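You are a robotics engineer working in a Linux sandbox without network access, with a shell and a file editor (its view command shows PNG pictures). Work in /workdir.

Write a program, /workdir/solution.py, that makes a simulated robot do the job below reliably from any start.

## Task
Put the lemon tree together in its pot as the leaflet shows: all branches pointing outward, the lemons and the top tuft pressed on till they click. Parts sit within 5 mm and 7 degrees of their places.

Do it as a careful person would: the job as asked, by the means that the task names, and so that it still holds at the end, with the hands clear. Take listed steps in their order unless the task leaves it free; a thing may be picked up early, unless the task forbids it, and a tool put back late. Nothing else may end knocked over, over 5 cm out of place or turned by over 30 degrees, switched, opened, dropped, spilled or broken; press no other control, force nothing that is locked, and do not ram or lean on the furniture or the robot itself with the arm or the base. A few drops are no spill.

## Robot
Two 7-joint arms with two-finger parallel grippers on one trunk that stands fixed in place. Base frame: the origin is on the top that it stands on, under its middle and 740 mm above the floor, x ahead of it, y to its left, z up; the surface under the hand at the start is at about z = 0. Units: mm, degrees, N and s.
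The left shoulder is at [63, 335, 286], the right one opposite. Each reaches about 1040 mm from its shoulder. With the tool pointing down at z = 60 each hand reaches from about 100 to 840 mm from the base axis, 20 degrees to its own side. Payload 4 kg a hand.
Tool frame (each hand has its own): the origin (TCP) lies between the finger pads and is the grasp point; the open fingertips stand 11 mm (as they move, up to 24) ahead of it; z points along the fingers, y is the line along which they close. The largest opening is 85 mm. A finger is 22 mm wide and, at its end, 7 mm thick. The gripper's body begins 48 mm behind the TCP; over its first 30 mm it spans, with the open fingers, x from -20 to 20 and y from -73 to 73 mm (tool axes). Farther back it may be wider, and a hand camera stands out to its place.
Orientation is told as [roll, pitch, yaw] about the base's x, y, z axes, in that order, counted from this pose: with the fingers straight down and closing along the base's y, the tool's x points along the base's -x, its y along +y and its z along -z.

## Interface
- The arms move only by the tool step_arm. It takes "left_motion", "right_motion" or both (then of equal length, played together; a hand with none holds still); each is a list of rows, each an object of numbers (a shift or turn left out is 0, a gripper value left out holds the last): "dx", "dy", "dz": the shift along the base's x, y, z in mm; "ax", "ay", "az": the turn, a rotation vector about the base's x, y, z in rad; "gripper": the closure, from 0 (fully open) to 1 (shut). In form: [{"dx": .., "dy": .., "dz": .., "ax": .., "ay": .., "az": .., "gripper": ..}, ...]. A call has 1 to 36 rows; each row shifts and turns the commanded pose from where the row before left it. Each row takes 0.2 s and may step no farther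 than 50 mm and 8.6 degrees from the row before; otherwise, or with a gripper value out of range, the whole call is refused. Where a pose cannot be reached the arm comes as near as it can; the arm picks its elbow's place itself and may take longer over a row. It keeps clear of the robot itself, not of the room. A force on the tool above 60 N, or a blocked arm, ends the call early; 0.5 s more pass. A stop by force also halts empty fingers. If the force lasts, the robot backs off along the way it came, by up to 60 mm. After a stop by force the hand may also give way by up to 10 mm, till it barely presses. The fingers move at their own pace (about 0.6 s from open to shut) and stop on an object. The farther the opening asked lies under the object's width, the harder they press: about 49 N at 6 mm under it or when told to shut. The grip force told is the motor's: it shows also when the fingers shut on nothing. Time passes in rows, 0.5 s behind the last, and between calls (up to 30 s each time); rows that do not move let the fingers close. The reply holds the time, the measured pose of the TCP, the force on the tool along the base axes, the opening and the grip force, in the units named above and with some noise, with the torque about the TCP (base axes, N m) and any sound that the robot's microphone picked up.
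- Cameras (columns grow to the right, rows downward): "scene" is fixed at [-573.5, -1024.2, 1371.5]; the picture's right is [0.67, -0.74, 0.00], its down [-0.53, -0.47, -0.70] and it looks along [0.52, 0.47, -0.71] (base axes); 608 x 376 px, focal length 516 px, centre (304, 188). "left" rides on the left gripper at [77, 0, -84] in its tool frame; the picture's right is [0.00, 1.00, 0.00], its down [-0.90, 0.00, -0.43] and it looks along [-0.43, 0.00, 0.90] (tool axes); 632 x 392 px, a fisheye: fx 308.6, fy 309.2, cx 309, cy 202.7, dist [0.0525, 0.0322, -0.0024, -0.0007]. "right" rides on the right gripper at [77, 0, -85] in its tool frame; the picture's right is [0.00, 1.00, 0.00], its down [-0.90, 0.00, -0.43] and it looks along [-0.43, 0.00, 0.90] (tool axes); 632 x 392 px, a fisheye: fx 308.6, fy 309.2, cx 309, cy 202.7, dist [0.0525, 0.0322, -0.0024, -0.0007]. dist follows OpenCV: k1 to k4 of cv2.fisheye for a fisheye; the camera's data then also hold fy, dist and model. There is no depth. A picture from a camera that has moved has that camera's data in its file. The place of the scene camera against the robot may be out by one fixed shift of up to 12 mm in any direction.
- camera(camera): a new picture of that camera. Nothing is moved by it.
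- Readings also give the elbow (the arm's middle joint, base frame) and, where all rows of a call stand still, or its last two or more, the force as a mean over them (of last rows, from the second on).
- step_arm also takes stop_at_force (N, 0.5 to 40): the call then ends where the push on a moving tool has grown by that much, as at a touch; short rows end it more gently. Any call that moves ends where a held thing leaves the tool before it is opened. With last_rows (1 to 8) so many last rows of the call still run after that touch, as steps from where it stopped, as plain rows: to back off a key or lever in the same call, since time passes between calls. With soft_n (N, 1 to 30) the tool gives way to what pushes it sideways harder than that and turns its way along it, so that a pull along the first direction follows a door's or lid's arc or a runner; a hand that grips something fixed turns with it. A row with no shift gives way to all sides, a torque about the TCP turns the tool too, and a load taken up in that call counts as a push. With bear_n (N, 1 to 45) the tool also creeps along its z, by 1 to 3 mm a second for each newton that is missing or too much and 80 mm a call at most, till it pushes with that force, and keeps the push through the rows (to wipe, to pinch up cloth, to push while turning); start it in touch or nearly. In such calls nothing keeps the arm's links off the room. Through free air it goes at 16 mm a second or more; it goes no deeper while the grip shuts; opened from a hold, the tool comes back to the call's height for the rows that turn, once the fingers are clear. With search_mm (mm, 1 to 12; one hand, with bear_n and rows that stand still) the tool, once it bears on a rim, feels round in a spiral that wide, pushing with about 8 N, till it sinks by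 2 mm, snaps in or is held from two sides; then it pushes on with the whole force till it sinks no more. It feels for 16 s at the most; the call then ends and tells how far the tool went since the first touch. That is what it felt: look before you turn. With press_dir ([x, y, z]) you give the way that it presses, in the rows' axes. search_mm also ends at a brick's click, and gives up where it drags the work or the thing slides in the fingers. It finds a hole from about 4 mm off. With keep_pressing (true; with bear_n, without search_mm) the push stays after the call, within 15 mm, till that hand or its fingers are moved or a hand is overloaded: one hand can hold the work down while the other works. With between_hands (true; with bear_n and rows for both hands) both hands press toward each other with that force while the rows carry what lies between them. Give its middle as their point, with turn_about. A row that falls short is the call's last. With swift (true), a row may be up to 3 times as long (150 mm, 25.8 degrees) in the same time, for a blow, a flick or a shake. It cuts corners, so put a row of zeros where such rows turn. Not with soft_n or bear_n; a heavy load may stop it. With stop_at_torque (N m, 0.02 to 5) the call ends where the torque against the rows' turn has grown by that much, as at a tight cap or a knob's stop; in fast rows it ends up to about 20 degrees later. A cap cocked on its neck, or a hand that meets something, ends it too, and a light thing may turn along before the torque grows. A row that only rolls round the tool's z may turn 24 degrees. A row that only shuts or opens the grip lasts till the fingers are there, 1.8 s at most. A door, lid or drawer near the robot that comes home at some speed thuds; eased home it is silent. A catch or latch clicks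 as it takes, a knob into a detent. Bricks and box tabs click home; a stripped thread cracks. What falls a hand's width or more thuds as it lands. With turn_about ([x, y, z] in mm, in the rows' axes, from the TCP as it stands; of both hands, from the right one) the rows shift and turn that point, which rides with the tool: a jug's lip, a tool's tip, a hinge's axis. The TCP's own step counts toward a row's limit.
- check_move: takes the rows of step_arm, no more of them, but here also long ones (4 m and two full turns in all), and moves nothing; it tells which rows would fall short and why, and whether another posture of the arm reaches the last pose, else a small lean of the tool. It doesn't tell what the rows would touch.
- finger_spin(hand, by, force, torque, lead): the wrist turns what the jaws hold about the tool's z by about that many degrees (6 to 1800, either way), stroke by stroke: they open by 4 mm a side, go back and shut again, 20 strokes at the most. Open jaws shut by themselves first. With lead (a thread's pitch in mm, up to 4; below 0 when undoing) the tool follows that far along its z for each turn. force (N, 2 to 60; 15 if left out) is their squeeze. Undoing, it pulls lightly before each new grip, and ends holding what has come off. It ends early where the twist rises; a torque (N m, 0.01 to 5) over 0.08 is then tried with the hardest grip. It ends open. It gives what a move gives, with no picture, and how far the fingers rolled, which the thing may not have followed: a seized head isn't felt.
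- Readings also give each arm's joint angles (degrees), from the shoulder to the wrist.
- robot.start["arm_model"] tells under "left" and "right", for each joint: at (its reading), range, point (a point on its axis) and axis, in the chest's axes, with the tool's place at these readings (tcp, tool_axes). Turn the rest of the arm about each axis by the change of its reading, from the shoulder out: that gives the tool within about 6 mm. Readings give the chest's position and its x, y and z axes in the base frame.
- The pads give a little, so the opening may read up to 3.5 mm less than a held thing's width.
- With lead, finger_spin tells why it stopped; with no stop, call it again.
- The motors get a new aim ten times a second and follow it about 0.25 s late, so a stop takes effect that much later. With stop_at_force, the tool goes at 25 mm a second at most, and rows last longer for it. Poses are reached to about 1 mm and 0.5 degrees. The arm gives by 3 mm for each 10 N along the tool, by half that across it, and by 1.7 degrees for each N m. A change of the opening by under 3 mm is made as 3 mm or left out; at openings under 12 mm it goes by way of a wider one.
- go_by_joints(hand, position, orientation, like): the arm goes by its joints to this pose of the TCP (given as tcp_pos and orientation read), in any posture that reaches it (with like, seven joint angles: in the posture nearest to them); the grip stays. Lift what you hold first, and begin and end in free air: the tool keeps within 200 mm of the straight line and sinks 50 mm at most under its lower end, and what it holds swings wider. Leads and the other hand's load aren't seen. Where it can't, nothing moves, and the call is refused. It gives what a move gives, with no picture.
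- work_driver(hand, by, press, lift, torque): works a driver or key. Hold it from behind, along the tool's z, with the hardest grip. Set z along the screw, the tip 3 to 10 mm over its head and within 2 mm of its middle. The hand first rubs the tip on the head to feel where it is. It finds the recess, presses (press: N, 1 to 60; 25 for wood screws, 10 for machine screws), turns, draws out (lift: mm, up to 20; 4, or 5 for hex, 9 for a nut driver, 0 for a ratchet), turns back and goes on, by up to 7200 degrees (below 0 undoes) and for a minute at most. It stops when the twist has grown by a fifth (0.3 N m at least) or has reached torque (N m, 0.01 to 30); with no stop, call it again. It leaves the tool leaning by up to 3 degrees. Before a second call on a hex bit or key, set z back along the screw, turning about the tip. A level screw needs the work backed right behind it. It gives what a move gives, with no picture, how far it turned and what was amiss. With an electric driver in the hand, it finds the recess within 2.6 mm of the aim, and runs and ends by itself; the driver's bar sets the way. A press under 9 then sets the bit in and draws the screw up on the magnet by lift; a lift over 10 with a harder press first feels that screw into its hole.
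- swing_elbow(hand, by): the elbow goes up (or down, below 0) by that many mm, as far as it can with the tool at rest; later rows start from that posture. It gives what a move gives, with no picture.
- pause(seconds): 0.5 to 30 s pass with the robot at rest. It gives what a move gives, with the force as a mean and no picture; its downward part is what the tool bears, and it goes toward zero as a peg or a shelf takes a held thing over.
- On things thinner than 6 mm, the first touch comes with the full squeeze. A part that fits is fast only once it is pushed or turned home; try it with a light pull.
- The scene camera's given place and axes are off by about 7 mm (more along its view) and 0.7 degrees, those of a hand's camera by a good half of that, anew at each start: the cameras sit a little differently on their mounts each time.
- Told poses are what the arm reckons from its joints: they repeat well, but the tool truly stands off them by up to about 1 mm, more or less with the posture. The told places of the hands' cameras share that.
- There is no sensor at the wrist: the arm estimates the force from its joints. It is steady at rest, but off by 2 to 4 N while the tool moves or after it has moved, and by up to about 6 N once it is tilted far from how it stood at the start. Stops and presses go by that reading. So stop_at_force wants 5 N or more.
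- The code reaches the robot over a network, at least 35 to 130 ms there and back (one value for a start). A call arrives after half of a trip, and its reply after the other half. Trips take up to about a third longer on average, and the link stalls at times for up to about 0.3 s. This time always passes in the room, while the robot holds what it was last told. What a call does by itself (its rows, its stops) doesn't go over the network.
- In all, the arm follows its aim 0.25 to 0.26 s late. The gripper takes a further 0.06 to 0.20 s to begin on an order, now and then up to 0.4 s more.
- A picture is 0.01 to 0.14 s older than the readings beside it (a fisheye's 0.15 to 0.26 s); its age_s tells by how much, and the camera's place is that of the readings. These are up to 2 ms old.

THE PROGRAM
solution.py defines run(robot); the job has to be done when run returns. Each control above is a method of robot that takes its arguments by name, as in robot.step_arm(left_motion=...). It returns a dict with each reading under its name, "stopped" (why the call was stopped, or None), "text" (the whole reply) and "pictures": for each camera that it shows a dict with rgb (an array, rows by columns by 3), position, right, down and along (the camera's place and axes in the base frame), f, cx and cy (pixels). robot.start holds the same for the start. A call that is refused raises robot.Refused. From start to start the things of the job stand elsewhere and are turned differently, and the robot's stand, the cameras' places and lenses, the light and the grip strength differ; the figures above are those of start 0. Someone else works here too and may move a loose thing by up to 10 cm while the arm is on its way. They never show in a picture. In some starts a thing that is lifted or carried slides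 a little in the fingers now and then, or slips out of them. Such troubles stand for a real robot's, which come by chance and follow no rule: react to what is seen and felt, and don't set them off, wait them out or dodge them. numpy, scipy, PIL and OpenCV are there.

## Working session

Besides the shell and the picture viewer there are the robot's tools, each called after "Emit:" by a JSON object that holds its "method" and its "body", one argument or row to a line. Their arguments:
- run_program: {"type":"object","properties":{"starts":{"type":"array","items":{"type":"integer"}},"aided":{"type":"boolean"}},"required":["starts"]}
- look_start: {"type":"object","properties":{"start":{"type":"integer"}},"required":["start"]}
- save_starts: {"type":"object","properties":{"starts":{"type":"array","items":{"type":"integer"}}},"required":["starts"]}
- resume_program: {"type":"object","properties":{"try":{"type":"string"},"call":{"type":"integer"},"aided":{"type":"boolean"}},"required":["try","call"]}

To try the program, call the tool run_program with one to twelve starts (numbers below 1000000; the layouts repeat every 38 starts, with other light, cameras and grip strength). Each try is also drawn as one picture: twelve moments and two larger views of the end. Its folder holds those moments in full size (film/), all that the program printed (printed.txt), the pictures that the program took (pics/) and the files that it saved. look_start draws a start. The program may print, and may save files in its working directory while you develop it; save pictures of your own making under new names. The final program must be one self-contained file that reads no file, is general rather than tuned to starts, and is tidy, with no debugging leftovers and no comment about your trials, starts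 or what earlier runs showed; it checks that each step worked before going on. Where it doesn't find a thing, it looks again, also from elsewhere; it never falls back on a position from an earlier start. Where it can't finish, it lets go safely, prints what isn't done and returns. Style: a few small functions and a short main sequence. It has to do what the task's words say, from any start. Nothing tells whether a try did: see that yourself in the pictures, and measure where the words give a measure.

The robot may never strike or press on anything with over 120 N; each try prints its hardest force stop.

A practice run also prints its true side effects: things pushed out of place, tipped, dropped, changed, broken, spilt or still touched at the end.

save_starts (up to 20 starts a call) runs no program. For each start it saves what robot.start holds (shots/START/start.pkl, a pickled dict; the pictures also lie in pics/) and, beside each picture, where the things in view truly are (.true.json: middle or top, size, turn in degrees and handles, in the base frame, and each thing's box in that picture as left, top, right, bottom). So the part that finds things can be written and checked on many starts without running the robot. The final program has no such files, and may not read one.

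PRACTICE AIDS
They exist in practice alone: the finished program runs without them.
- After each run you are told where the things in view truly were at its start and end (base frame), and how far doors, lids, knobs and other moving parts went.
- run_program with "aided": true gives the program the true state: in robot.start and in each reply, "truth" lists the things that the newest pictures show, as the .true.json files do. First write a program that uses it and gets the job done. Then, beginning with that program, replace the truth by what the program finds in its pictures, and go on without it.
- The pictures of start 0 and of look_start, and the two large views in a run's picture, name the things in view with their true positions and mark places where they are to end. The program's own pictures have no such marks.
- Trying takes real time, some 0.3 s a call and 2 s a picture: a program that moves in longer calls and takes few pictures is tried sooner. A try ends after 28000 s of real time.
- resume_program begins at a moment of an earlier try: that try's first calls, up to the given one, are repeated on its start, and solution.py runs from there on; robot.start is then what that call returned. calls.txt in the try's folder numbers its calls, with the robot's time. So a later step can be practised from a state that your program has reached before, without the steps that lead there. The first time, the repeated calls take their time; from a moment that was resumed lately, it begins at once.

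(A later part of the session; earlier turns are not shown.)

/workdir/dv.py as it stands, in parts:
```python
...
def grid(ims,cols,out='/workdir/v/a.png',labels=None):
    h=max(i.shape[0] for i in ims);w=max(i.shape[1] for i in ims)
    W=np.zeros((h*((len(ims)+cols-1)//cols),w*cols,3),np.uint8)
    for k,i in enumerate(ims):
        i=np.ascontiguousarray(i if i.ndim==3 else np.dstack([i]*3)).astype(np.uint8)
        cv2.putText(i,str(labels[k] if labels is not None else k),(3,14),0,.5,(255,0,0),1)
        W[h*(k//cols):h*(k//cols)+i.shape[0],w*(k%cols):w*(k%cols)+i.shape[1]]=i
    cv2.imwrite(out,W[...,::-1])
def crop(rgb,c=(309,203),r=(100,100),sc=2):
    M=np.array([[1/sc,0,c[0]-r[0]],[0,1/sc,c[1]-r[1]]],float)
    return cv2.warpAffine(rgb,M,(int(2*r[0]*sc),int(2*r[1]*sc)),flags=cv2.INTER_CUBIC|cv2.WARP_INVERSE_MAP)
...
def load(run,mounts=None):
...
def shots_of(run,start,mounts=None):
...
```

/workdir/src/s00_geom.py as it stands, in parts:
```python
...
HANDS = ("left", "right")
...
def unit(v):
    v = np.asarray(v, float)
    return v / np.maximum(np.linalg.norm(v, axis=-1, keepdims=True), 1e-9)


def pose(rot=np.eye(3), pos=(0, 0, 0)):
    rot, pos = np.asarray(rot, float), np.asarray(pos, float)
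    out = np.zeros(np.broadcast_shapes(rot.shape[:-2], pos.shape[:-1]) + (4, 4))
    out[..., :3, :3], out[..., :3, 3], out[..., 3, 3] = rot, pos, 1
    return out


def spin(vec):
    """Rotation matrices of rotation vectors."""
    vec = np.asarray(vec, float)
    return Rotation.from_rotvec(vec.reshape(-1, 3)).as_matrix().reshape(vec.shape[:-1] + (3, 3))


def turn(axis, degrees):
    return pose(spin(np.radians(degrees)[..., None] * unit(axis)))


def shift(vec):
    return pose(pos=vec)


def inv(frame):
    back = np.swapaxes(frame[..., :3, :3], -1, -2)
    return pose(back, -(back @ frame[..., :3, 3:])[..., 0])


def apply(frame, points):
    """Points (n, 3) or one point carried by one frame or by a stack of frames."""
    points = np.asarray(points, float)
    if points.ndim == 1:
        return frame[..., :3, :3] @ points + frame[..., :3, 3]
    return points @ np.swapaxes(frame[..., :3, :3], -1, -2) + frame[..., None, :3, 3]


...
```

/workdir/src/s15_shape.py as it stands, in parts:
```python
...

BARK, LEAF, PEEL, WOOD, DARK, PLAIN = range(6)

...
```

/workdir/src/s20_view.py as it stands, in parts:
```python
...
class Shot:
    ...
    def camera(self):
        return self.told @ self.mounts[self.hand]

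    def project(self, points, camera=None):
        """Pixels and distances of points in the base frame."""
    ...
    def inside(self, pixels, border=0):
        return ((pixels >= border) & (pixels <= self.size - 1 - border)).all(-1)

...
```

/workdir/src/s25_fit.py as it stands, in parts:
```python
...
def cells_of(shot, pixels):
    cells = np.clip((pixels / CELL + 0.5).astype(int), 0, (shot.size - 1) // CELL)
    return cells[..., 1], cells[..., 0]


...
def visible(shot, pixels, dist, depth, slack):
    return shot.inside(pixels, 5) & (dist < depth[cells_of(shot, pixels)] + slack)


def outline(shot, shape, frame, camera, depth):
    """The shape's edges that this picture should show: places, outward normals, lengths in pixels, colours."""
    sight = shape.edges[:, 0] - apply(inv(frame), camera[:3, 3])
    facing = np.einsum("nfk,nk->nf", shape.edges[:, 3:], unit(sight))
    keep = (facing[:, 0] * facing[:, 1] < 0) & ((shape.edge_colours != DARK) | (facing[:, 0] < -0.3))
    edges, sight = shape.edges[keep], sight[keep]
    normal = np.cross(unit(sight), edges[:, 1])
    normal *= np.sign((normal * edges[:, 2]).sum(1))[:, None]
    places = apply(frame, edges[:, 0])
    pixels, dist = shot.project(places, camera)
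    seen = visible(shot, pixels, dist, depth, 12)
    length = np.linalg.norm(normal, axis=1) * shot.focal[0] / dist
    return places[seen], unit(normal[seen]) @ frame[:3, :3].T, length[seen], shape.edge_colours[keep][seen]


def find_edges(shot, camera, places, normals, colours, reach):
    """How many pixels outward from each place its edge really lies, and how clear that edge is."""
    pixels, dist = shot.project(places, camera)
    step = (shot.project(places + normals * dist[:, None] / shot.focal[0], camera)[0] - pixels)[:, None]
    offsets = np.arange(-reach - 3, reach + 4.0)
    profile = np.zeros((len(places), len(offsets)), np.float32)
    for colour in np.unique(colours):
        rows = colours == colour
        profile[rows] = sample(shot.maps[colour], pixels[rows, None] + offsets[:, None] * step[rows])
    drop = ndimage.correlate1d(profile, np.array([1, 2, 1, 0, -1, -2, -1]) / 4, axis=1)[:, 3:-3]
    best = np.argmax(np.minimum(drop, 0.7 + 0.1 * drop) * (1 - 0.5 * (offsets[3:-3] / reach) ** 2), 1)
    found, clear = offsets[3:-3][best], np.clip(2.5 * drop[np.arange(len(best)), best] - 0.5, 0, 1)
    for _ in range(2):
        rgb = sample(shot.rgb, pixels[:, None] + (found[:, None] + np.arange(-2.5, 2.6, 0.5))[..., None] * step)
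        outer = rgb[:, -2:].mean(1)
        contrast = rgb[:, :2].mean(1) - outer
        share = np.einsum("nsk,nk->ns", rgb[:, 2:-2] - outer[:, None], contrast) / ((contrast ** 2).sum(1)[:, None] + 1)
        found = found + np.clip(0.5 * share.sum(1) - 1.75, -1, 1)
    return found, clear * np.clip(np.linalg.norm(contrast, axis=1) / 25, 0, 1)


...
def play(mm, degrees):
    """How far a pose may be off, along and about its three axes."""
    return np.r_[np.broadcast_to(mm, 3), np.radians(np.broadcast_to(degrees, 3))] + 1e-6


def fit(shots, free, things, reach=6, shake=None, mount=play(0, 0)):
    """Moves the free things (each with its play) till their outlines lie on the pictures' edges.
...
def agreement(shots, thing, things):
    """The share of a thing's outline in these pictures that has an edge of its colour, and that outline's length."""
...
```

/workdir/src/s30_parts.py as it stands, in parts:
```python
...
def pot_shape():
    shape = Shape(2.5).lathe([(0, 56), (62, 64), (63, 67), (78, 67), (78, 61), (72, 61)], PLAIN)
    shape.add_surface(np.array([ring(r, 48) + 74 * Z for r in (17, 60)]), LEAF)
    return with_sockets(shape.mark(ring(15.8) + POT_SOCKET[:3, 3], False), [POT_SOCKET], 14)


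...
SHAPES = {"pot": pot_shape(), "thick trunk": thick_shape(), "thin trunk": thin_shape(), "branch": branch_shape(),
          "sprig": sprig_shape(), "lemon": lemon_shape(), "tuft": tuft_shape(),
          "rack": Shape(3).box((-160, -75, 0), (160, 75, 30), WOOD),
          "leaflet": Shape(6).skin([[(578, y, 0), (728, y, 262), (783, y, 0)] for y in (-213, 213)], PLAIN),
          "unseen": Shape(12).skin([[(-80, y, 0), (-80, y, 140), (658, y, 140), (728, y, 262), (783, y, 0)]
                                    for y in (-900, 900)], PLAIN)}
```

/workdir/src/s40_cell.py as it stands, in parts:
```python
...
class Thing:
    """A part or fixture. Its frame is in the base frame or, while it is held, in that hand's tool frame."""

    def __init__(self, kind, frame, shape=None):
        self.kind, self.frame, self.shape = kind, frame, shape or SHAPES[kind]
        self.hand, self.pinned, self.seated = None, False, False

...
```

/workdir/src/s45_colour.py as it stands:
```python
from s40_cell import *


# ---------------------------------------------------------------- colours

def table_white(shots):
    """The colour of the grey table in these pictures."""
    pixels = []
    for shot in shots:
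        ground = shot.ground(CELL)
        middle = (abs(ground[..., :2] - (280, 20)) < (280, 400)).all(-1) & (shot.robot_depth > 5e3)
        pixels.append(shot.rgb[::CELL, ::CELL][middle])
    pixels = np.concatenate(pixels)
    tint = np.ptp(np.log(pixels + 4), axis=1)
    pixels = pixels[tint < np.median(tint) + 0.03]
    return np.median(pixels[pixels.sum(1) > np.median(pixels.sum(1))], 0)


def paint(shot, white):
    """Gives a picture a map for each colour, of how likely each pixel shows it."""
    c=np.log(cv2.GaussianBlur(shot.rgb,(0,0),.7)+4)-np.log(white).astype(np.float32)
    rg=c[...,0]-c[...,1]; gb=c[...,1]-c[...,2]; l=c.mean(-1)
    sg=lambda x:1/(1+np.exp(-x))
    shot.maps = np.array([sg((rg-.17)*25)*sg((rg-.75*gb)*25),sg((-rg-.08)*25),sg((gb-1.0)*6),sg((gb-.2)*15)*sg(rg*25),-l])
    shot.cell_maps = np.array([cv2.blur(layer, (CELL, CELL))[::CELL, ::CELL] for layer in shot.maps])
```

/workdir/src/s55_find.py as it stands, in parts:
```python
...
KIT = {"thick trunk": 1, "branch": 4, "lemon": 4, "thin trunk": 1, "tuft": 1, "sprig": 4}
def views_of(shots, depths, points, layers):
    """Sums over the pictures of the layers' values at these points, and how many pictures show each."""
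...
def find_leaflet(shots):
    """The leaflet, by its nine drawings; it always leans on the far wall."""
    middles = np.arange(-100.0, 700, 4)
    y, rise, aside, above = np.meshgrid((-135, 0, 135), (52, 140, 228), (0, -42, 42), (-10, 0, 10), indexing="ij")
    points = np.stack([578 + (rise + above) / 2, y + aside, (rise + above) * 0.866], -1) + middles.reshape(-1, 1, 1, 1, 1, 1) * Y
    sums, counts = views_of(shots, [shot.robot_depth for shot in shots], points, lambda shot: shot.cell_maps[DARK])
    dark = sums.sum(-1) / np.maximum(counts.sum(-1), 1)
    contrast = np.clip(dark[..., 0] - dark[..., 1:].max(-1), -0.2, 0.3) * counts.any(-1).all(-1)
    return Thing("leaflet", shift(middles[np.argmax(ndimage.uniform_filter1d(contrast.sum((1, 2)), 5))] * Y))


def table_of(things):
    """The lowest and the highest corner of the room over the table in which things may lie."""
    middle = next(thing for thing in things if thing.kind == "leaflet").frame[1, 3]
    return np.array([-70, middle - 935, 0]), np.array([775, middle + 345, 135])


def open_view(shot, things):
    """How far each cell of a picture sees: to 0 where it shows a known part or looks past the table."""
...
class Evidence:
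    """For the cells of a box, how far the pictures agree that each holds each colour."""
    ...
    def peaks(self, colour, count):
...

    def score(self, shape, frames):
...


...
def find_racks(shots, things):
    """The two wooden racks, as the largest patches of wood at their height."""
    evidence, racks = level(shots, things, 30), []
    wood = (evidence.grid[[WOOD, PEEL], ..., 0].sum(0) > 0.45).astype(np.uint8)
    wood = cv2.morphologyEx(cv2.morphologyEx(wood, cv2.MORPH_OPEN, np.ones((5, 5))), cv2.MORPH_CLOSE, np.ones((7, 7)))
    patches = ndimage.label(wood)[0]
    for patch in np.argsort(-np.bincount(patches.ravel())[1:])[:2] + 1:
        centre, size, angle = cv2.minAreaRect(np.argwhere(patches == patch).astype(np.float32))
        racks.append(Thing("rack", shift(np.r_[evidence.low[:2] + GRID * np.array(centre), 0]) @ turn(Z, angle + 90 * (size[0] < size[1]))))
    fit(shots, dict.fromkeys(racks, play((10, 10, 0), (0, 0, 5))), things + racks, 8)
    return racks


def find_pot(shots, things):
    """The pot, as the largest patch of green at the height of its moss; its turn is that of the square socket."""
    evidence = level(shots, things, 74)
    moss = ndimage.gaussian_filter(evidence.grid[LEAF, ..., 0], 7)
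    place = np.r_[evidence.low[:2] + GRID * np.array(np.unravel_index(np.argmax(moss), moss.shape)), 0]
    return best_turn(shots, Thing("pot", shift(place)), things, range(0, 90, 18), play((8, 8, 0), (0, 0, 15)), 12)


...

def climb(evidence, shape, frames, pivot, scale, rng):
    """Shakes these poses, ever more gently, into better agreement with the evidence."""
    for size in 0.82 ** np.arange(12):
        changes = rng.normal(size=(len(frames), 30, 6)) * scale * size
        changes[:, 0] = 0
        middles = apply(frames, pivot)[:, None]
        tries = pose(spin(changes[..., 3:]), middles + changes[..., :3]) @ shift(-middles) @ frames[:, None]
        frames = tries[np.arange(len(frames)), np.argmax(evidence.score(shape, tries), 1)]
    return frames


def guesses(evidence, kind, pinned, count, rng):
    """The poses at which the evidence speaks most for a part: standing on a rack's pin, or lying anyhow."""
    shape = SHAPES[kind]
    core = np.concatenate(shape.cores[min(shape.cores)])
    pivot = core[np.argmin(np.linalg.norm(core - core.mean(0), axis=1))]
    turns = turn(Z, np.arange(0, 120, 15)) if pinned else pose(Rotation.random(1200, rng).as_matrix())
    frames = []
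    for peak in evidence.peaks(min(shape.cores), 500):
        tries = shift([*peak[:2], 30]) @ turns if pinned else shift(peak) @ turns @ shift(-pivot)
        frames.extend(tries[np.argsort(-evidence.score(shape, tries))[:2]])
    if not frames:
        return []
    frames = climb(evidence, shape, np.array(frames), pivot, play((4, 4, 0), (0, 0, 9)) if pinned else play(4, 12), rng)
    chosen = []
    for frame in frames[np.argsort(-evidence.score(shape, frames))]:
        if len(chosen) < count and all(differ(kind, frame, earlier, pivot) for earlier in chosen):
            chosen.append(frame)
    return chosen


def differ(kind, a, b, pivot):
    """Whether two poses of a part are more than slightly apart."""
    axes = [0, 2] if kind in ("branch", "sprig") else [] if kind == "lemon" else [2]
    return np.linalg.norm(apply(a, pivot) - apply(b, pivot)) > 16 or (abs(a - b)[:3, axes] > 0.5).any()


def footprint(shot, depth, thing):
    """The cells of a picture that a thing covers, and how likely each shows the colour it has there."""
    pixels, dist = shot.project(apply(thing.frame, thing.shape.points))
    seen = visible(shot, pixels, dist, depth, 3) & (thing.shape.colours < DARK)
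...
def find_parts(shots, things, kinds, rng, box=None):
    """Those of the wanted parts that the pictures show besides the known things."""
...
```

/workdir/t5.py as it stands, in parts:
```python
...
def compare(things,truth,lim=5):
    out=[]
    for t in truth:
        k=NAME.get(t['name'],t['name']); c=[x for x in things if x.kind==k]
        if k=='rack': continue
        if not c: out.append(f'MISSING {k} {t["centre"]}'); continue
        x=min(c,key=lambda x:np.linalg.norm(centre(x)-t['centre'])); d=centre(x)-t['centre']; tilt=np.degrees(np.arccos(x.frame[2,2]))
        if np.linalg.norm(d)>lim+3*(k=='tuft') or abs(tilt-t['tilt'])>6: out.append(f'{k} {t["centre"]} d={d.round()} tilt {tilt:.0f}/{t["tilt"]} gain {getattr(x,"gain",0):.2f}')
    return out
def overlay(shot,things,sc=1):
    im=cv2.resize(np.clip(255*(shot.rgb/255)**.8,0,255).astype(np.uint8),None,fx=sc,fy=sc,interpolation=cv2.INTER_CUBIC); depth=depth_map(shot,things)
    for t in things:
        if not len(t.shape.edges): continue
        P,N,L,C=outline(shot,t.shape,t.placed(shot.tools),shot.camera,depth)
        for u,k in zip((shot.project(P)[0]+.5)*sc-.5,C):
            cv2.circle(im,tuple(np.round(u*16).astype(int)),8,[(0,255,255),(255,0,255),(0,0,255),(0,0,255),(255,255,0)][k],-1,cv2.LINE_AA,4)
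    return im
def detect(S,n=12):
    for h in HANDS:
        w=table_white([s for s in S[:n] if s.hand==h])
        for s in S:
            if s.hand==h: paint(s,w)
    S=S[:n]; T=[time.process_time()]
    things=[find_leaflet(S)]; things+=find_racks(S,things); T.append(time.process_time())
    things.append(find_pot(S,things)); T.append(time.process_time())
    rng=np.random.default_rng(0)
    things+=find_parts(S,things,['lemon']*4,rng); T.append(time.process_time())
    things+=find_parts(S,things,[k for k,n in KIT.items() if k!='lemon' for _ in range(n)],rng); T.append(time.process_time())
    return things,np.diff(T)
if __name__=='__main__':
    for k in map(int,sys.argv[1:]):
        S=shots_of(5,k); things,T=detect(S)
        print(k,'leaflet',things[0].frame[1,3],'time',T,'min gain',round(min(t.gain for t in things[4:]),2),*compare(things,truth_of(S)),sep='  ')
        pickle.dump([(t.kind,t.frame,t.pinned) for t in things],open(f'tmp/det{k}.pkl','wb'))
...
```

View /workdir/v/a.png

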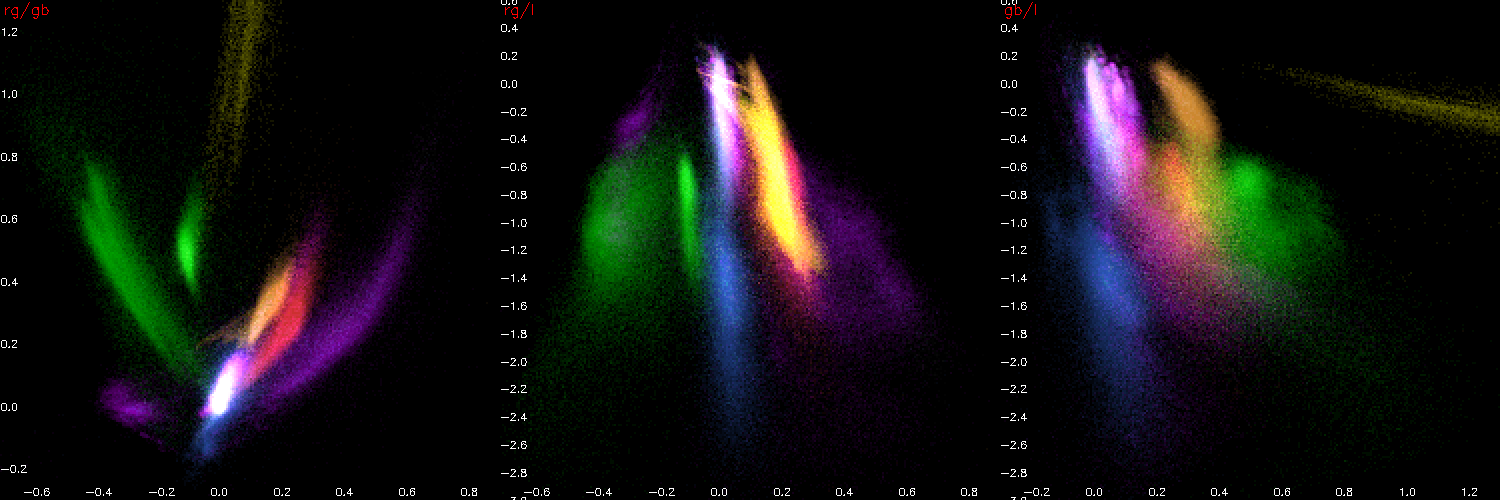

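```bash
cd /workdir && cat > t9.py <<'E'
from dv import *
from scipy.optimize import minimize
rng=np.random.default_rng(0)
D=np.load('tmp/colours.npy'); P=D[:,:3]/D[:,3:6]; L=D[:,6].astype(int)
def feats(P):
    c=np.log(P+.04); rg=c[:,0]-c[:,1]; gb=np.minimum(c[:,1]-c[:,2],1.5); l=c.mean(1)
    return rg,gb,l
rg,gb,l=feats(P)
C=np.full(len(L),-1)   # BARK, LEAF, PEEL, WOOD, MOSS, grey, floor, teal
C[(L==0)&(rg>.08)]=0; moss=(L==1)&(rg>-.17)&(gb>.33)&(rg<0)&(l>-1.7); C[(L==1)&~moss&(rg<-.07)]=1; C[moss]=4; C[(L==2)&(gb>.5)]=2
C[(L==3)&(rg>.06)&(gb>.15)&(gb<.65)]=3; C[((L==6)|(L==8)|(L==7))&(abs(rg)<.12)&(gb<.25)]=5
C[(L==7)&(rg>.14)&(rg>1.25*gb+.03)]=6; C[(L==7)&(rg<-.15)&(gb<.12)]=7
print(np.bincount(C+1))
def draw(c,n): return P[rng.choice(np.flatnonzero(C==c),n)]
X=[];Yy=[]
for c,n in enumerate((16000,12000,4000,12000,5000,24000,4000,1500)):
    X.append(draw(c,n)); Yy.append(np.tile(np.eye(8)[c],(n,1)))
for a,b,n in ((0,5,5000),(1,5,5000),(2,5,2500),(3,5,4000),(0,3,3000),(1,3,3000),(2,3,2500),(0,4,1500),(1,4,1000),(4,5,1000),(0,1,1000),(1,2,1000)):
    t=rng.uniform(0,1,(n,1)); X.append(draw(a,n)*t+draw(b,n)*(1-t)); t=np.clip(.5+(t-.5)*1.8,0,1); Yy.append(np.eye(8)[a]*t+np.eye(8)[b]*(1-t))
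X=np.concatenate(X); Yy=np.concatenate(Yy)
X=X*np.exp(rng.normal(size=(len(X),3))*.008+rng.normal(size=(len(X),1))*.12)
rg,gb,l=feats(X); v=np.c_[np.ones(len(X)),rg*4,gb*4,l]; i,j=np.triu_indices(4); F=v[:,i]*v[:,j]
def loss(w):
    W=w.reshape(10,8); z=F@W; z-=z.max(1,keepdims=True); p=np.exp(z); p/=p.sum(1,keepdims=True); q=p+2e-3
    g=-Yy/q; g=p*(g-(g*p).sum(1,keepdims=True))
    return -(Yy*np.log(q)).sum()/len(F)+1e-5*(w**2).sum(),(F.T@g).ravel()/len(F)+2e-5*w
r=minimize(loss,np.zeros(80),jac=True,method='L-BFGS-B',options=dict(maxiter=700)); W=r.x.reshape(10,8).round(1); print(r.fun)
rg,gb,l=feats(P); v=np.c_[np.ones(len(P)),rg*4,gb*4,l]; pr=((v[:,i]*v[:,j])@W).argmax(1)
for c in range(8): print(c,(np.bincount(pr[C==c],minlength=8)/(C==c).sum()*100).round(1))
print(W.T.tolist())
E
python3 t9.py
```

```text
[ 84490  88698  55713  58773  83041  33579 437477  24430   8186]
0.2631642540048931
0 [98.1  0.   0.   0.6  0.   1.2  0.1  0. ]
1 [ 0.  98.3  0.   0.   0.4  0.9  0.   0.4]
2 [  0.   0. 100.   0.   0.   0.   0.   0.]
3 [ 1.7  0.   0.  98.2  0.   0.   0.   0. ]
4 [ 0.   0.8  0.   0.  99.1  0.   0.   0. ]
5 [ 0.2  0.   0.   0.1  0.  99.7  0.   0. ]
6 [ 0.7  0.   0.   0.   0.   0.1 99.2  0. ]
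7 [ 0.   1.6  0.   0.   0.   0.3  0.  98. ]
[[0.3, 7.2, -1.3, -3.5, 3.2, -3.4, 1.1, 1.0, -3.0, -2.3], [1.1, -5.3, -0.5, -2.3, 2.4, -1.1, 0.8, 2.4, 0.5, -0.2], [-0.9, -2.3, 1.5, 4.0, 1.1, -0.2, -1.0, 2.3, 0.6, -0.2], [-0.0, 4.2, 4.6, 2.5, -9.9, 8.4, 4.1, -0.6, -0.8, 0.7], [-4.4, -2.3, 7.2, -2.6, -6.6, -5.8, -2.3, -0.2, -2.4, -3.1], [6.4, -2.4, -2.6, 1.6, -5.2, 1.1, -0.4, 2.6, 1.4, 2.9], [-1.7, 7.8, -4.8, 0.1, 9.3, -2.1, -4.5, -6.6, 3.3, 0.8], [-0.8, -7.0, -4.1, 0.3, 5.7, 3.1, 2.2, -1.0, 0.3, 1.3]]
```

```bash
cd /workdir && python3 - <<'E'
p='src/s15_shape.py'; t=open(p).read()
t=t.replace("BARK, LEAF, PEEL, WOOD, DARK, PLAIN = range(6)","BARK, LEAF, PEEL, WOOD, MOSS, DARK, PLAIN = range(7)")
open(p,'w').write(t)
p='src/s30_parts.py'; t=open(p).read()
t=t.replace("for r in (17, 60)]), LEAF)","for r in (17, 60)]), MOSS)")
open(p,'w').write(t)
p='src/s45_colour.py'; t=open(p).read()
t=t[:t.index('def paint')]+'''def paint(shot, white):
    """Gives a picture a map for each colour, of how likely each pixel shows it, and a map of darkness."""
    red, green, blue = np.log(cv2.GaussianBlur(shot.rgb, (0, 0), 0.7) / np.float32(white) + 0.04).transpose(2, 0, 1)
    light = (red + green + blue) / 3
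    terms = itertools.combinations_with_replacement([light * 0 + 1, 4 * (red - green), 4 * np.minimum(green - blue, 1.5), light], 2)
    odds = np.tensordot(np.float32(COLOUR_MODEL), np.array([a * b for a, b in terms]), 1)
    odds = np.exp(odds - odds.max(0))
    shot.maps = np.r_[odds[:DARK] / odds.sum(0), -1.2 * light[None]]
    shot.cell_maps = np.array([cv2.blur(layer, (CELL, CELL))[::CELL, ::CELL] for layer in shot.maps])
'''
t=t.replace('''def table_white''','''# Log odds, as quadratic forms in a pixel's hue and brightness beside the table's.
COLOUR_MODEL = [[0.3, 7.2, -1.3, -3.5, 3.2, -3.4, 1.1, 1.0, -3.0, -2.3],      # bark
                [1.1, -5.3, -0.5, -2.3, 2.4, -1.1, 0.8, 2.4, 0.5, -0.2],      # leaf
                [-0.9, -2.3, 1.5, 4.0, 1.1, -0.2, -1.0, 2.3, 0.6, -0.2],      # peel
                [0.0, 4.2, 4.6, 2.5, -9.9, 8.4, 4.1, -0.6, -0.8, 0.7],        # rack wood
                [-4.4, -2.3, 7.2, -2.6, -6.6, -5.8, -2.3, -0.2, -2.4, -3.1],  # moss
                [6.4, -2.4, -2.6, 1.6, -5.2, 1.1, -0.4, 2.6, 1.4, 2.9],       # white, grey and black
                [-1.7, 7.8, -4.8, 0.1, 9.3, -2.1, -4.5, -6.6, 3.3, 0.8],      # red floor boards
                [-0.8, -7.0, -4.1, 0.3, 5.7, 3.1, 2.2, -1.0, 0.3, 1.3]]       # teal paint


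def table_white''')
open(p,'w').write(t)
p='src/s55_find.py'; t=open(p).read()
t=t.replace("evidence.grid[LEAF, ..., 0], 7)","evidence.grid[MOSS, ..., 0], 7)")
t=t.replace("things + racks, 8)","things + racks, 10, mount=play((4, 4, 7), 0.4))")
old=t[t.index("    sums, counts = views_of(shots, [shot.robot_depth"):t.index("    return Thing(\"leaflet\"")]
new='''    sums, counts = views_of(shots, [shot.robot_depth for shot in shots], points, lambda shot: shot.cell_maps[DARK])
    dark = sums.sum(-1) / np.maximum(counts.sum(-1), 1)
    paper = dark[..., 1:].max(-1)
    contrast = (np.clip(dark[..., 0] - paper, -0.1, 0.3) - np.clip(paper - 0.1, 0, 0.2)) * counts.any(-1).all(-1)
'''
t=t.replace(old,new)
open(p,'w').write(t)
p='t5.py'; t=open(p).read()
t=t.replace("(0,0,255),(0,0,255),(255,255,0)]","(0,0,255),(0,0,255),0,(255,255,0)]")
t=t.replace("    things+=find_parts(S,things,[k for","    fit(S,{t:play((5,5,0),(0,0,5)) for t in things[1:]},things,4,mount=play(3,.3))\n    things+=find_parts(S,things,[k for")
open(p,'w').write(t)
E
(python3 t5.py 1 2 3 4 6 7 & python3 t5.py 9 11 13 18 19 15; wait)
```

```text
9  leaflet  452.0  time  [ 0.39  0.98  4.1  13.32]  min gain  0.29  sprig [153.0, -183.0, 18.0] d=[ 36. 208.  -0.] tilt 20/91 gain 0.35  branch [351.0, 555.0, 37.0] d=[0. 2. 6.] tilt 166/2 gain 0.32  sprig [373.0, -189.0, 45.0] d=[245.  60. -25.] tilt 20/2 gain 0.33
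11  leaflet  76.0  time  [ 0.44  0.99  4.44 13.94]  min gain  0.26  branch [192.0, 175.0, 20.0] d=[0. 4. 4.] tilt 9/9 gain 0.43  sprig [63.0, -537.0, 20.0] d=[354. 349.  -0.] tilt 20/20 gain 0.33  sprig [413.0, -541.0, 37.0] d=[235. -69. -16.] tilt 20/1 gain 0.32
13  leaflet  552.0  time  [ 0.4   0.98  4.16 13.14]  min gain  0.31  branch [15.0, 560.0, 20.0] d=[276.  81.  16.] tilt 1/9 gain 0.40  sprig [371.0, -197.0, 20.0] d=[  3. 336.   8.] tilt 143/20 gain 0.36  sprig [636.0, -160.0, 20.0] d=[-262.  299.    8.] tilt 143/20 gain 0.36
18  leaflet  536.0  time  [ 0.39  0.98  4.17 13.26]  min gain  0.27  thick trunk [359.0, -250.0, 17.0] d=[-1. -2.  6.] tilt 79/79 gain 0.39  sprig [152.0, -133.0, 20.0] d=[-39. 318.  -0.] tilt 20/20 gain 0.36  sprig [469.0, -141.0, 20.0] d=[-356.  326.   -0.] tilt 20/20 gain 0.36  sprig [599.0, 200.0, 20.0] d=[-486.  -15.   -0.] tilt 20/20 gain 0.36
19  leaflet  472.0  time  [ 0.4   1.02  4.37 13.16]  min gain  0.28  branch [198.0, 649.0, 20.0] d=[ 4. -2.  3.] tilt 9/9 gain 0.39  sprig [285.0, -211.0, 20.0] d=[-181.   22.   -1.] tilt 21/20 gain 0.33  branch [406.0, 483.0, 37.0] d=[-0.  1. 10.] tilt 176/2 gain 0.33  sprig [315.0, 13.0, 18.0] d=[-211. -202.    1.] tilt 21/91 gain 0.33  sprig [513.0, 58.0, 20.0] d=[-409. -247.   -1.] tilt 21/20 gain 0.33
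15  leaflet  180.0  time  [ 0.41  1.01  4.44 13.65]  min gain  0.27  branch [86.0, 171.0, 20.0] d=[166. 144.   1.] tilt 8/9 gain 0.45  sprig [256.0, -248.0, 20.0] d=[  80. -242.   25.] tilt 2/20 gain 0.39  sprig [361.0, -517.0, 18.0] d=[-25.  27.  27.] tilt 2/91 gain 0.39
1  leaflet  184.0  time  [ 0.4   0.93  4.57 13.58]  min gain  0.25  branch [127.0, 186.0, 20.0] d=[-1. -2.  5.] tilt 162/9 gain 0.29  sprig [437.0, -608.0, 20.0] d=[ 82. 177.  27.] tilt 2/20 gain 0.36
2  leaflet  456.0  time  [ 0.44  0.97  4.33 13.34]  min gain  0.23  branch [217.0, 675.0, 20.0] d=[ 185. -112.   17.] tilt 1/9 gain 0.43  branch [305.0, 186.0, 20.0] d=[-2. -3.  7.] tilt 165/9 gain 0.30  sprig [114.0, -209.0, 20.0] d=[ 206. -120.   -0.] tilt 20/20 gain 0.27  sprig [328.0, 24.0, 27.0] d=[ 248. -179.   -8.] tilt 20/126 gain 0.28
3  leaflet  304.0  time  [ 0.46  1.04  4.44 13.47]  min gain  0.22  branch [225.0, 15.0, 20.0] d=[ -1. 320.   0.] tilt 9/9 gain 0.45  sprig [178.0, -285.0, 20.0] d=[56. 66.  9.] tilt 142/20 gain 0.32
4  leaflet  64.0  time  [ 0.4   0.97  4.5  13.41]  min gain  0.32  sprig [279.0, -655.0, 20.0] d=[-12. 371.   0.] tilt 20/20 gain 0.32  sprig [562.0, -480.0, 20.0] d=[-295.  196.    0.] tilt 20/20 gain 0.32  sprig [392.0, -702.0, 20.0] d=[-125.  418.    0.] tilt 20/20 gain 0.32  MISSING tuft [427.0, -453.0, 72.0]
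6  leaflet  188.0  time  [ 0.41  1.    4.49 13.28]  min gain  0.23  sprig [194.0, -247.0, 20.0] d=[ 108. -265.    0.] tilt 21/20 gain 0.27  branch [466.0, 341.0, 20.0] d=[2. 4. 8.] tilt 169/9 gain 0.30  sprig [376.0, -266.0, 18.0] d=[162.  28.   1.] tilt 20/91 gain 0.35  tuft [490.0, -345.0, 72.0] d=[-307.   90.  -40.] tilt 101/0 gain 0.23
7  leaflet  496.0  time  [ 0.41  0.99  4.25 13.14]  min gain  0.28  MISSING sprig [349.0, 48.0, 20.0]  MISSING sprig [420.0, -229.0, 45.0]  branch [379.0, 587.0, 37.0] d=[ 0.  5. -3.] tilt 1/2 gain 0.43  MISSING sprig [288.0, -190.0, 20.0]  MISSING sprig [518.0, -203.0, 37.0]
```

```bash
cd /workdir && python3 - <<'E'
p='src/s55_find.py'; t=open(p).read()
t=t[:t.index('def climb')]+'''def climb(evidence, shape, frames, pivot, scale, rng):
    """Shakes these poses, ever more gently, into better agreement with the evidence."""
    for size in 0.8 ** np.arange(9):
        changes = rng.normal(size=(len(frames), 24, 6)) * scale * size
        changes[:, 0] = 0
        middles = apply(frames, pivot)[:, None]
        tries = pose(spin(changes[..., 3:]), middles + changes[..., :3]) @ shift(-middles) @ frames[:, None]
        frames = tries[np.arange(len(frames)), np.argmax(evidence.score(shape, tries), 1)]
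    return frames


def distinct(kind, frames, pivot, mm, turned):
    """These poses without the ones that are close to an earlier one."""
    axes = [0, 2] if kind in ("branch", "sprig") else [] if kind == "lemon" else [2]
    keys = np.c_[apply(frames, pivot) / mm, frames[:, :3, axes].reshape(len(frames), -1) / turned]
    keep = np.ones(len(frames), bool)
    for i, key in enumerate(keys):
        if keep[i]:
            keep[i + 1:] &= abs(keys[i + 1:] - key).max(1) > 1
    return frames[keep]


def guesses(evidence, kind, pinned, rng):
    """Poses at which the evidence speaks for a part: standing on a rack's pin, or lying anyhow."""
    shape = SHAPES[kind]
    core = np.concatenate(shape.cores[min(shape.cores)])
    pivot = core[np.argmin(np.linalg.norm(core - core.mean(0), axis=1))]
    frames = [np.zeros((0, 4, 4))]
    for peak in evidence.peaks(min(shape.cores), 30 if kind == "lemon" else 400):
        tries = (shift([*peak[:2], 30]) @ turn(Z, np.arange(0, 120, 15)) if pinned
                 else pose(Rotation.random(1000, rng).as_matrix(), peak) @ shift(-pivot))
        scores = evidence.score(shape, tries)
        best = np.argsort(-scores)[:1 if pinned else 4]
        frames.append(tries[best[scores[best] > 0.12]])
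    frames = np.concatenate(frames)
    if len(frames):
        frames = distinct(kind, frames[np.argsort(-evidence.score(shape, frames))], pivot, 12, 0.45)[:400]
        frames = climb(evidence, shape, frames, pivot, play((4, 4, 0), (0, 0, 9)) if pinned else play(4, 12), rng)
        scores = evidence.score(shape, frames)
        frames = distinct(kind, frames[np.argsort(-scores)], pivot, 14, 0.5)[:(scores > 0.25).sum()]
    return frames[:120]


def loose_play(thing):
    return play((5, 5, 0.2), (0.1, 0.1, 15)) if thing.pinned else play(5, 12)


class Offer:
    """A guess at a part, with the cells that it covers in each picture and how well they have its colours."""

    def __init__(self, part, shots, depths, fitted=False):
        self.part, self.fitted, self.prints = part, fitted, {}
        points = apply(part.frame, part.shape.points[::1 if fitted else 2])
        colours = part.shape.colours[::1 if fitted else 2]
        for shot, depth in zip(shots, depths):
            if shot.inside(shot.project(points[::40])[0]).any():
                pixels, dist = shot.project(points)
                seen = visible(shot, pixels, dist, depth, 3) & (colours < DARK)
                cells = np.ravel_multi_index(cells_of(shot, pixels[seen]), depth.shape)
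                likely = shot.cell_maps.reshape(-1, depth.size)[colours[seen], cells]
                order = np.argsort(-likely)
                cells, first = np.unique(cells[order], return_index=True)
                self.prints[shot] = cells, likely[order][first]

    def gain(self, free):
        return sum((likely - 0.4) @ free[shot][cells] for shot, (cells, likely) in self.prints.items())

    def area(self):
        return 1 + sum(len(cells) for cells, _ in self.prints.values())

    def promise(self, free):
        return self.gain(free) * (1.1 if self.part.pinned else 1) + (0 if self.fitted else 0.12 * self.area())


def find_parts(shots, things, kinds, rng, box=None):
    """Those of the wanted parts that the pictures show besides the known things; the best explanations come first."""
    depths = [open_view(shot, things) for shot in shots]
    evidence = Evidence(shots, depths, *(box or table_of(things)))
    offers = [Offer(Thing(kind, frame, pinned), shots, depths) for kind in dict.fromkeys(kinds)
              for pinned in {False, kind in ("lemon", "tuft")} for frame in guesses(evidence, kind, pinned, rng)]
    free, found, kinds = {shot: np.ones(depths[0].size, bool) for shot in shots}, [], list(kinds)
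    while offers:
        offer = offers.pop(0) if found and offers[0].fitted is None else max(offers, key=lambda entry: entry.promise(free))
        offers.remove(offer)
        if not offer.fitted:
            fit(list(offer.prints), {offer.part: loose_play(offer.part)}, things + found)
            offers.append(Offer(offer.part, shots, depths, True))
        elif offer.gain(free) > 0.2 * offer.area():
            offer.part.gain = offer.gain(free) / offer.area()
            found.append(offer.part)
            kinds.remove(offer.part.kind)
            for shot, (cells, _) in offer.prints.items():
                free[shot][cells] = False
        offers = [entry for entry in offers if entry.part.kind in kinds and entry.gain(free) > 0.05 * entry.area()]
    return found
'''
t=t.replace("offers.pop(0) if found and offers[0].fitted is None else ","")
open(p,'w').write(t)
p='src/s40_cell.py'; t=open(p).read()
t=t.replace('''    def __init__(self, kind, frame, shape=None):
        self.kind, self.frame, self.shape = kind, frame, shape or SHAPES[kind]
        self.hand, self.pinned, self.seated = None, False, False''','''    def __init__(self, kind, frame, pinned=False):
        self.kind, self.frame, self.shape = kind, frame, SHAPES[kind]
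        self.hand, self.pinned, self.seated = None, pinned, False''')
open(p,'w').write(t)
p='t5.py'; t=open(p).read()
t=t.replace("if np.linalg.norm(d)>lim+3*(k=='tuft') or","if np.linalg.norm(d)>30: out.append(f'MISSING {k} {t[\"centre\"][:2]}')\n        elif np.linalg.norm(d)>lim+3*(k=='tuft') or").replace("lim=5","lim=7")
t=t.replace("'min gain'","'n',len(things)-4,'min gain'")
open(p,'w').write(t)
E
export OMP_NUM_THREADS=1 OPENBLAS_NUM_THREADS=1; (python3 t5.py 1 2 3 4 6 7 & python3 t5.py 9 11 13 18 19 15; wait)
```

```text
9  leaflet  452.0  time  [0.36 1.01 1.87 9.54]  n  11  min gain  0.32  MISSING sprig [153.0, -183.0]  MISSING lemon [338.0, 403.0]  MISSING lemon [424.0, 395.0]  MISSING tuft [440.0, -45.0, 72.0]
11  leaflet  76.0  time  [0.35 1.01 1.82 9.04]  n  11  min gain  0.24  branch [192.0, 175.0, 20.0] d=[-0.  5.  7.] tilt 9/9 gain 0.42  MISSING sprig [63.0, -537.0]  MISSING sprig [413.0, -541.0]  MISSING lemon [239.0, -27.0]  MISSING lemon [325.0, -34.0]
13  leaflet  552.0  time  [0.34 0.93 1.82 8.86]  n  14  min gain  0.21  MISSING lemon [217.0, 479.0]
18  leaflet  536.0  time  [0.34 0.94 1.59 9.29]  n  12  min gain  0.24  MISSING lemon [172.0, 444.0]  MISSING lemon [258.0, 439.0]  MISSING lemon [430.0, 429.0]
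19  leaflet  472.0  time  [0.36 0.97 1.91 9.81]  n  12  min gain  0.22  MISSING lemon [344.0, 319.0]  MISSING lemon [514.0, 345.0]  MISSING tuft [490.0, -45.0, 72.0]
15  leaflet  180.0  time  [0.35 1.03 1.71 9.85]  n  11  min gain  0.25  branch [86.0, 171.0, 20.0] d=[4. 2. 2.] tilt 136/9 gain 0.41  MISSING sprig [361.0, -517.0]  MISSING lemon [251.0, 90.0]  MISSING lemon [337.0, 90.0]  MISSING lemon [423.0, 90.0]
1  leaflet  184.0  time  [ 0.36  0.99  1.91 10.03]  n  13  min gain  0.23  MISSING lemon [251.0, 90.0]  MISSING lemon [337.0, 90.0]
2  leaflet  456.0  time  [ 0.35  0.98  1.81 10.45]  n  12  min gain  0.2  MISSING lemon [340.0, 399.0]  MISSING lemon [425.0, 411.0]  MISSING lemon [510.0, 423.0]
3  leaflet  304.0  time  [0.36 0.99 1.89 9.88]  n  12  min gain  0.2  MISSING lemon [262.0, 185.0]  MISSING lemon [347.0, 193.0]  MISSING lemon [433.0, 202.0]
4  leaflet  64.0  time  [0.34 0.97 1.71 9.07]  n  9  min gain  0.2  MISSING sprig [279.0, -655.0]  MISSING sprig [392.0, -702.0]  MISSING lemon [226.0, 47.0]  MISSING lemon [311.0, 37.0]  MISSING lemon [482.0, 15.0]  MISSING tuft [427.0, -453.0, 72.0]
6  leaflet  188.0  time  [0.35 0.96 1.71 8.7 ]  n  10  min gain  0.27  MISSING sprig [376.0, -266.0]  MISSING lemon [251.0, 90.0]  MISSING lemon [337.0, 90.0]  MISSING lemon [509.0, 90.0]  MISSING tuft [490.0, -345.0, 72.0]
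7  leaflet  496.0  time  [0.35 0.98 1.8  9.91]  n  13  min gain  0.26  MISSING lemon [322.0, 422.0]  MISSING lemon [407.0, 437.0]/workdir/t5.py:14: RuntimeWarning: invalid value encountered in arccos
  x=min(c,key=lambda x:np.linalg.norm(centre(x)-t['centre'])); d=centre(x)-t['centre']; tilt=np.degrees(np.arccos(x.frame[2,2]))
```

```bash
cd /workdir && python3 - <<'E'
p='src/s25_fit.py'; t=open(p).read()
old=t[t.index('def outline'):t.index('def find_edges')]
new='''def outline(shot, shape, frame, camera, depth):
    """The shape's edges that this picture should show: places, outward normals, lengths in pixels, colours."""
    sight = shape.edges[:, 0] - apply(inv(frame), camera[:3, 3])
    facing = np.einsum("nfk,nk->nf", shape.edges[:, 3:], unit(sight))
    keep = (facing[:, 0] * facing[:, 1] < 0) & ((shape.edge_colours != DARK) | (facing[:, 0] < -0.3))
    edges, colours = shape.edges[keep], shape.edge_colours[keep]
    across = np.cross(unit(sight[keep]), edges[:, 1])
    normals = unit(across * np.sign((across * edges[:, 2]).sum(1))[:, None]) @ frame[:3, :3].T
    places = apply(frame, edges[:, 0])
    pixels, dist = shot.project(places, camera)
    seen = visible(shot, pixels, dist, depth, 12)
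    if seen.any():
        # An edge in front of the shape's own colour does not show.
        zoom = shot.focal[0] / np.median(dist)
        behind = cKDTree(np.c_[shot.project(apply(frame, shape.points), camera)[0], 99 * shape.colours], balanced_tree=False)
        beside = shot.project(places + normals * (shape.grain + 1.5 / zoom), camera)[0]
        seen &= behind.query(np.c_[beside, 99 * colours], distance_upper_bound=0.7 * shape.grain * zoom)[0] > 99
    return places[seen], normals[seen], (np.linalg.norm(across, axis=1) * shot.focal[0] / dist)[seen], colours[seen]


'''
t=t.replace(old,new)
open(p,'w').write(t)
p='src/s55_find.py'; t=open(p).read()
t=t.replace('30 if kind == "lemon" else 400','400')
open(p,'w').write(t)
p='t5.py'; t=open(p).read()
t=t.replace("np.arccos(x.frame[2,2])","np.arccos(np.clip(x.frame[2,2],-1,1))")
t=t.replace('''rng); T.append(time.process_time())
    return''','''rng); T.append(time.process_time())
    miss=[k for k,n in KIT.items() for _ in range(n-sum(t.kind==k for t in things))]
    if miss: things+=find_parts(S,things,miss,rng)
    T.append(time.process_time())
    for t in things[4:]: t.gain=agreement(S,t,things)[0]
    return''')
t=t.replace("'min gain',round(min(t.gain for t in things[4:]),2)","[f'{t.kind[:3]}{t.gain:.2f}' for t in things[4:] if t.gain<.8]")
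open(p,'w').write(t)
E
export OMP_NUM_THREADS=1 OPENBLAS_NUM_THREADS=1; (python3 t5.py 1 2 3 4 6 7 & python3 t5.py 9 11 13 18 19 15; wait)
```

```text
9  leaflet  452.0  time  [ 0.58  1.32  4.18 10.62  2.67]  n  14  []  MISSING sprig [153.0, -183.0]
11  leaflet  76.0  time  [ 0.54  1.33  3.45 10.24  2.82]  n  15  []
13  leaflet  552.0  time  [ 0.57  1.23  3.66 10.51  0.  ]  n  15  []
18  leaflet  536.0  time  [ 0.57  1.28  3.61 11.3   0.  ]  n  15  ['spr0.75']  thick trunk [359.0, -250.0, 17.0] d=[-1. -2.  7.] tilt 79/79 gain 0.82  sprig [152.0, -133.0, 20.0] d=[-1. -2.  4.] tilt 27/20 gain 0.75
19  leaflet  472.0  time  [ 0.57  1.35  4.02 11.34  1.69]  n  15  ['spr0.80']
15  leaflet  180.0  time  [ 0.59  1.44  3.87 12.04  2.67]  n  15  ['bra0.66']  branch [86.0, 171.0, 20.0] d=[ 2.  3. -1.] tilt 140/9 gain 0.66
1  leaflet  184.0  time  [ 0.62  1.22  4.15 10.72  0.  ]  n  15  []
2  leaflet  456.0  time  [ 0.55  1.25  3.67 11.9   2.03]  n  15  ['spr0.80']
3  leaflet  304.0  time  [ 0.61  1.42  3.78 11.06  0.  ]  n  15  []
4  leaflet  64.0  time  [ 0.55  1.32  3.89 11.21  4.79]  n  13  ['spr0.78']  MISSING sprig [279.0, -655.0]  MISSING sprig [392.0, -702.0]
6  leaflet  188.0  time  [ 0.55  1.23  3.43 10.12  4.07]  n  14  []  MISSING sprig [376.0, -266.0]
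7  leaflet  496.0  time  [ 0.59  1.35  3.81 11.14  0.  ]  n  15  []
```

```bash
cd /workdir
cat > t10.py <<'E'
from t5 import *
ims=[]
for k,c in ((9,(153,-183,18)),(6,(376,-266,18)),(4,(279,-655,20))):
    S=shots_of(5,k); c=np.array(c,float); n=0
    for h in HANDS:
        w=table_white([s for s in S[:12] if s.hand==h])
        for s in S:
            if s.hand==h: paint(s,w)
    for s in S[:12]:
        px,d=s.project(c)
        if s.inside(px,5) and n<3:
            n+=1; ims+=[crop(s.rgb,px,(50,50),2.5),crop(np.ascontiguousarray(s.maps[[0,1,3]].transpose(1,2,0))*255,px,(50,50),2.5).clip(0,255)]
    ims+=[ims[0]*0]*(6-2*n)
grid([i.clip(0,255) for i in ims],6)
E
python3 t10.py
```

```text
(no output)
```

View /workdir/v/a.png

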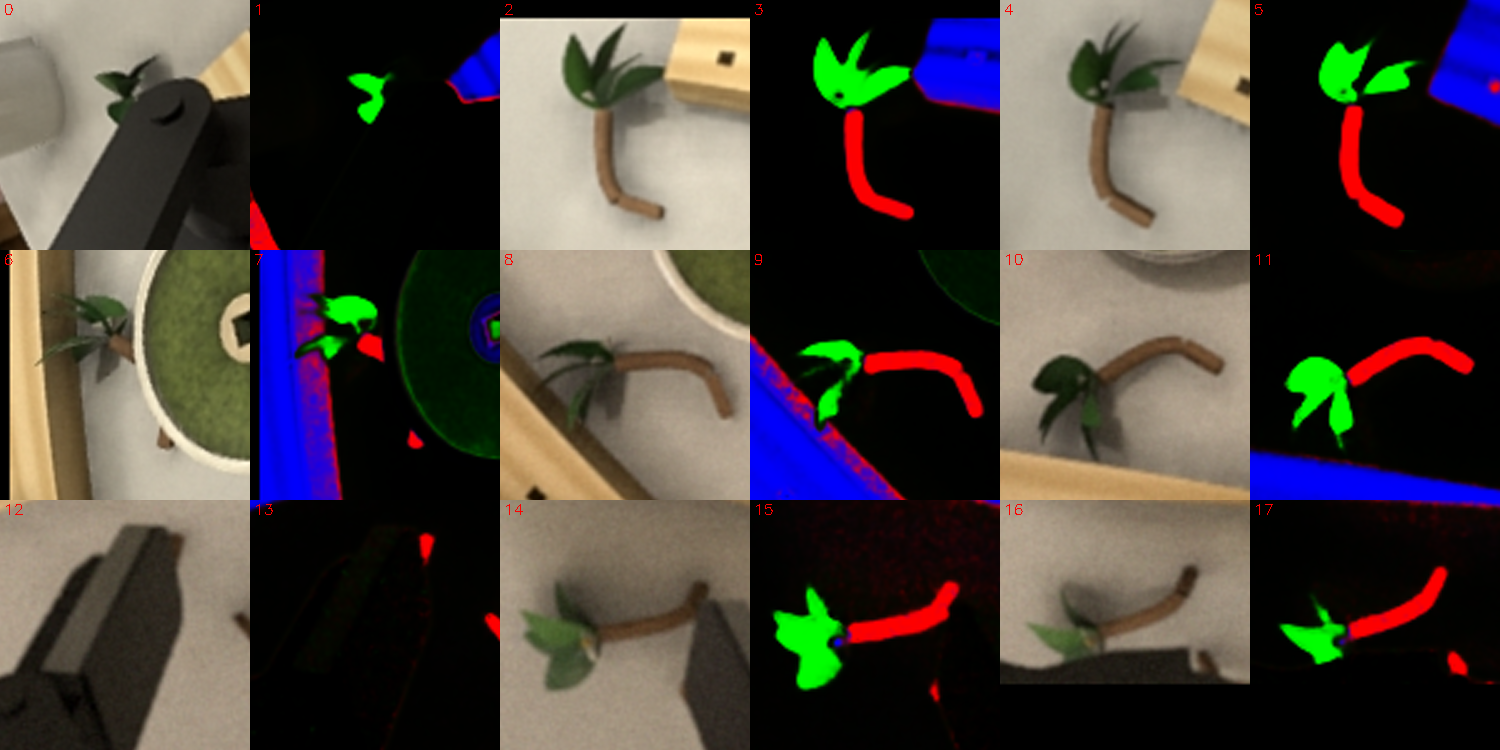

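```bash
cd /workdir && sed -i 's/offer.gain(free) > 0.2 \* offer.area()/offer.gain(free) > 0.1 * offer.area()/; s/entry.gain(free) > 0.05 \* entry.area()/entry.gain(free) > -0.03 * entry.area()/; s/(scores > 0.25).sum()/(scores > 0.2).sum()/' src/s55_find.py && sed -i 's/if t.gain<.8\]/if t.gain<.82]/' t5.py; export OMP_NUM_THREADS=1 OPENBLAS_NUM_THREADS=1; (python3 t5.py 1 2 3 4 6 7 & python3 t5.py 9 11 13 18 19 15; wait)
```

```text
9  leaflet  452.0  time  [ 0.59  1.38  4.26 11.92  1.97]  n  15  ['spr0.73']
11  leaflet  76.0  time  [ 0.56  1.38  3.53 11.84  2.87]  n  15  []
13  leaflet  552.0  time  [ 0.59  1.28  3.9  11.06  0.  ]  n  15  []
18  leaflet  536.0  time  [ 0.58  1.3   3.56 11.4   0.  ]  n  15  ['thi0.82', 'spr0.75']  thick trunk [359.0, -250.0, 17.0] d=[-1. -2.  7.] tilt 79/79 gain 0.82  sprig [152.0, -133.0, 20.0] d=[-1. -2.  4.] tilt 27/20 gain 0.75
19  leaflet  472.0  time  [ 0.59  1.36  4.08 11.74  1.73]  n  15  ['spr0.80']
15  leaflet  180.0  time  [ 0.62  1.51  4.06 12.75  0.  ]  n  15  ['bra0.66']  branch [86.0, 171.0, 20.0] d=[ 2.  3. -1.] tilt 140/9 gain 0.66
1  leaflet  184.0  time  [ 0.67  1.31  4.29 11.05  0.  ]  n  15  []
2  leaflet  456.0  time  [ 0.59  1.32  3.75 12.44  0.  ]  n  15  ['spr0.80']
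3  leaflet  304.0  time  [ 0.64  1.49  3.98 11.61  0.  ]  n  15  []
4  leaflet  64.0  time  [ 0.58  1.37  4.08 12.5   5.58]  n  15  ['spr0.61']  sprig [392.0, -702.0, 20.0] d=[-2.  1.  4.] tilt 36/20 gain 0.61
6  leaflet  188.0  time  [ 0.57  1.3   3.57 10.54  2.98]  n  15  ['spr0.74']
7  leaflet  496.0  time  [ 0.59  1.37  3.9  11.44  0.  ]  n  15  []
```

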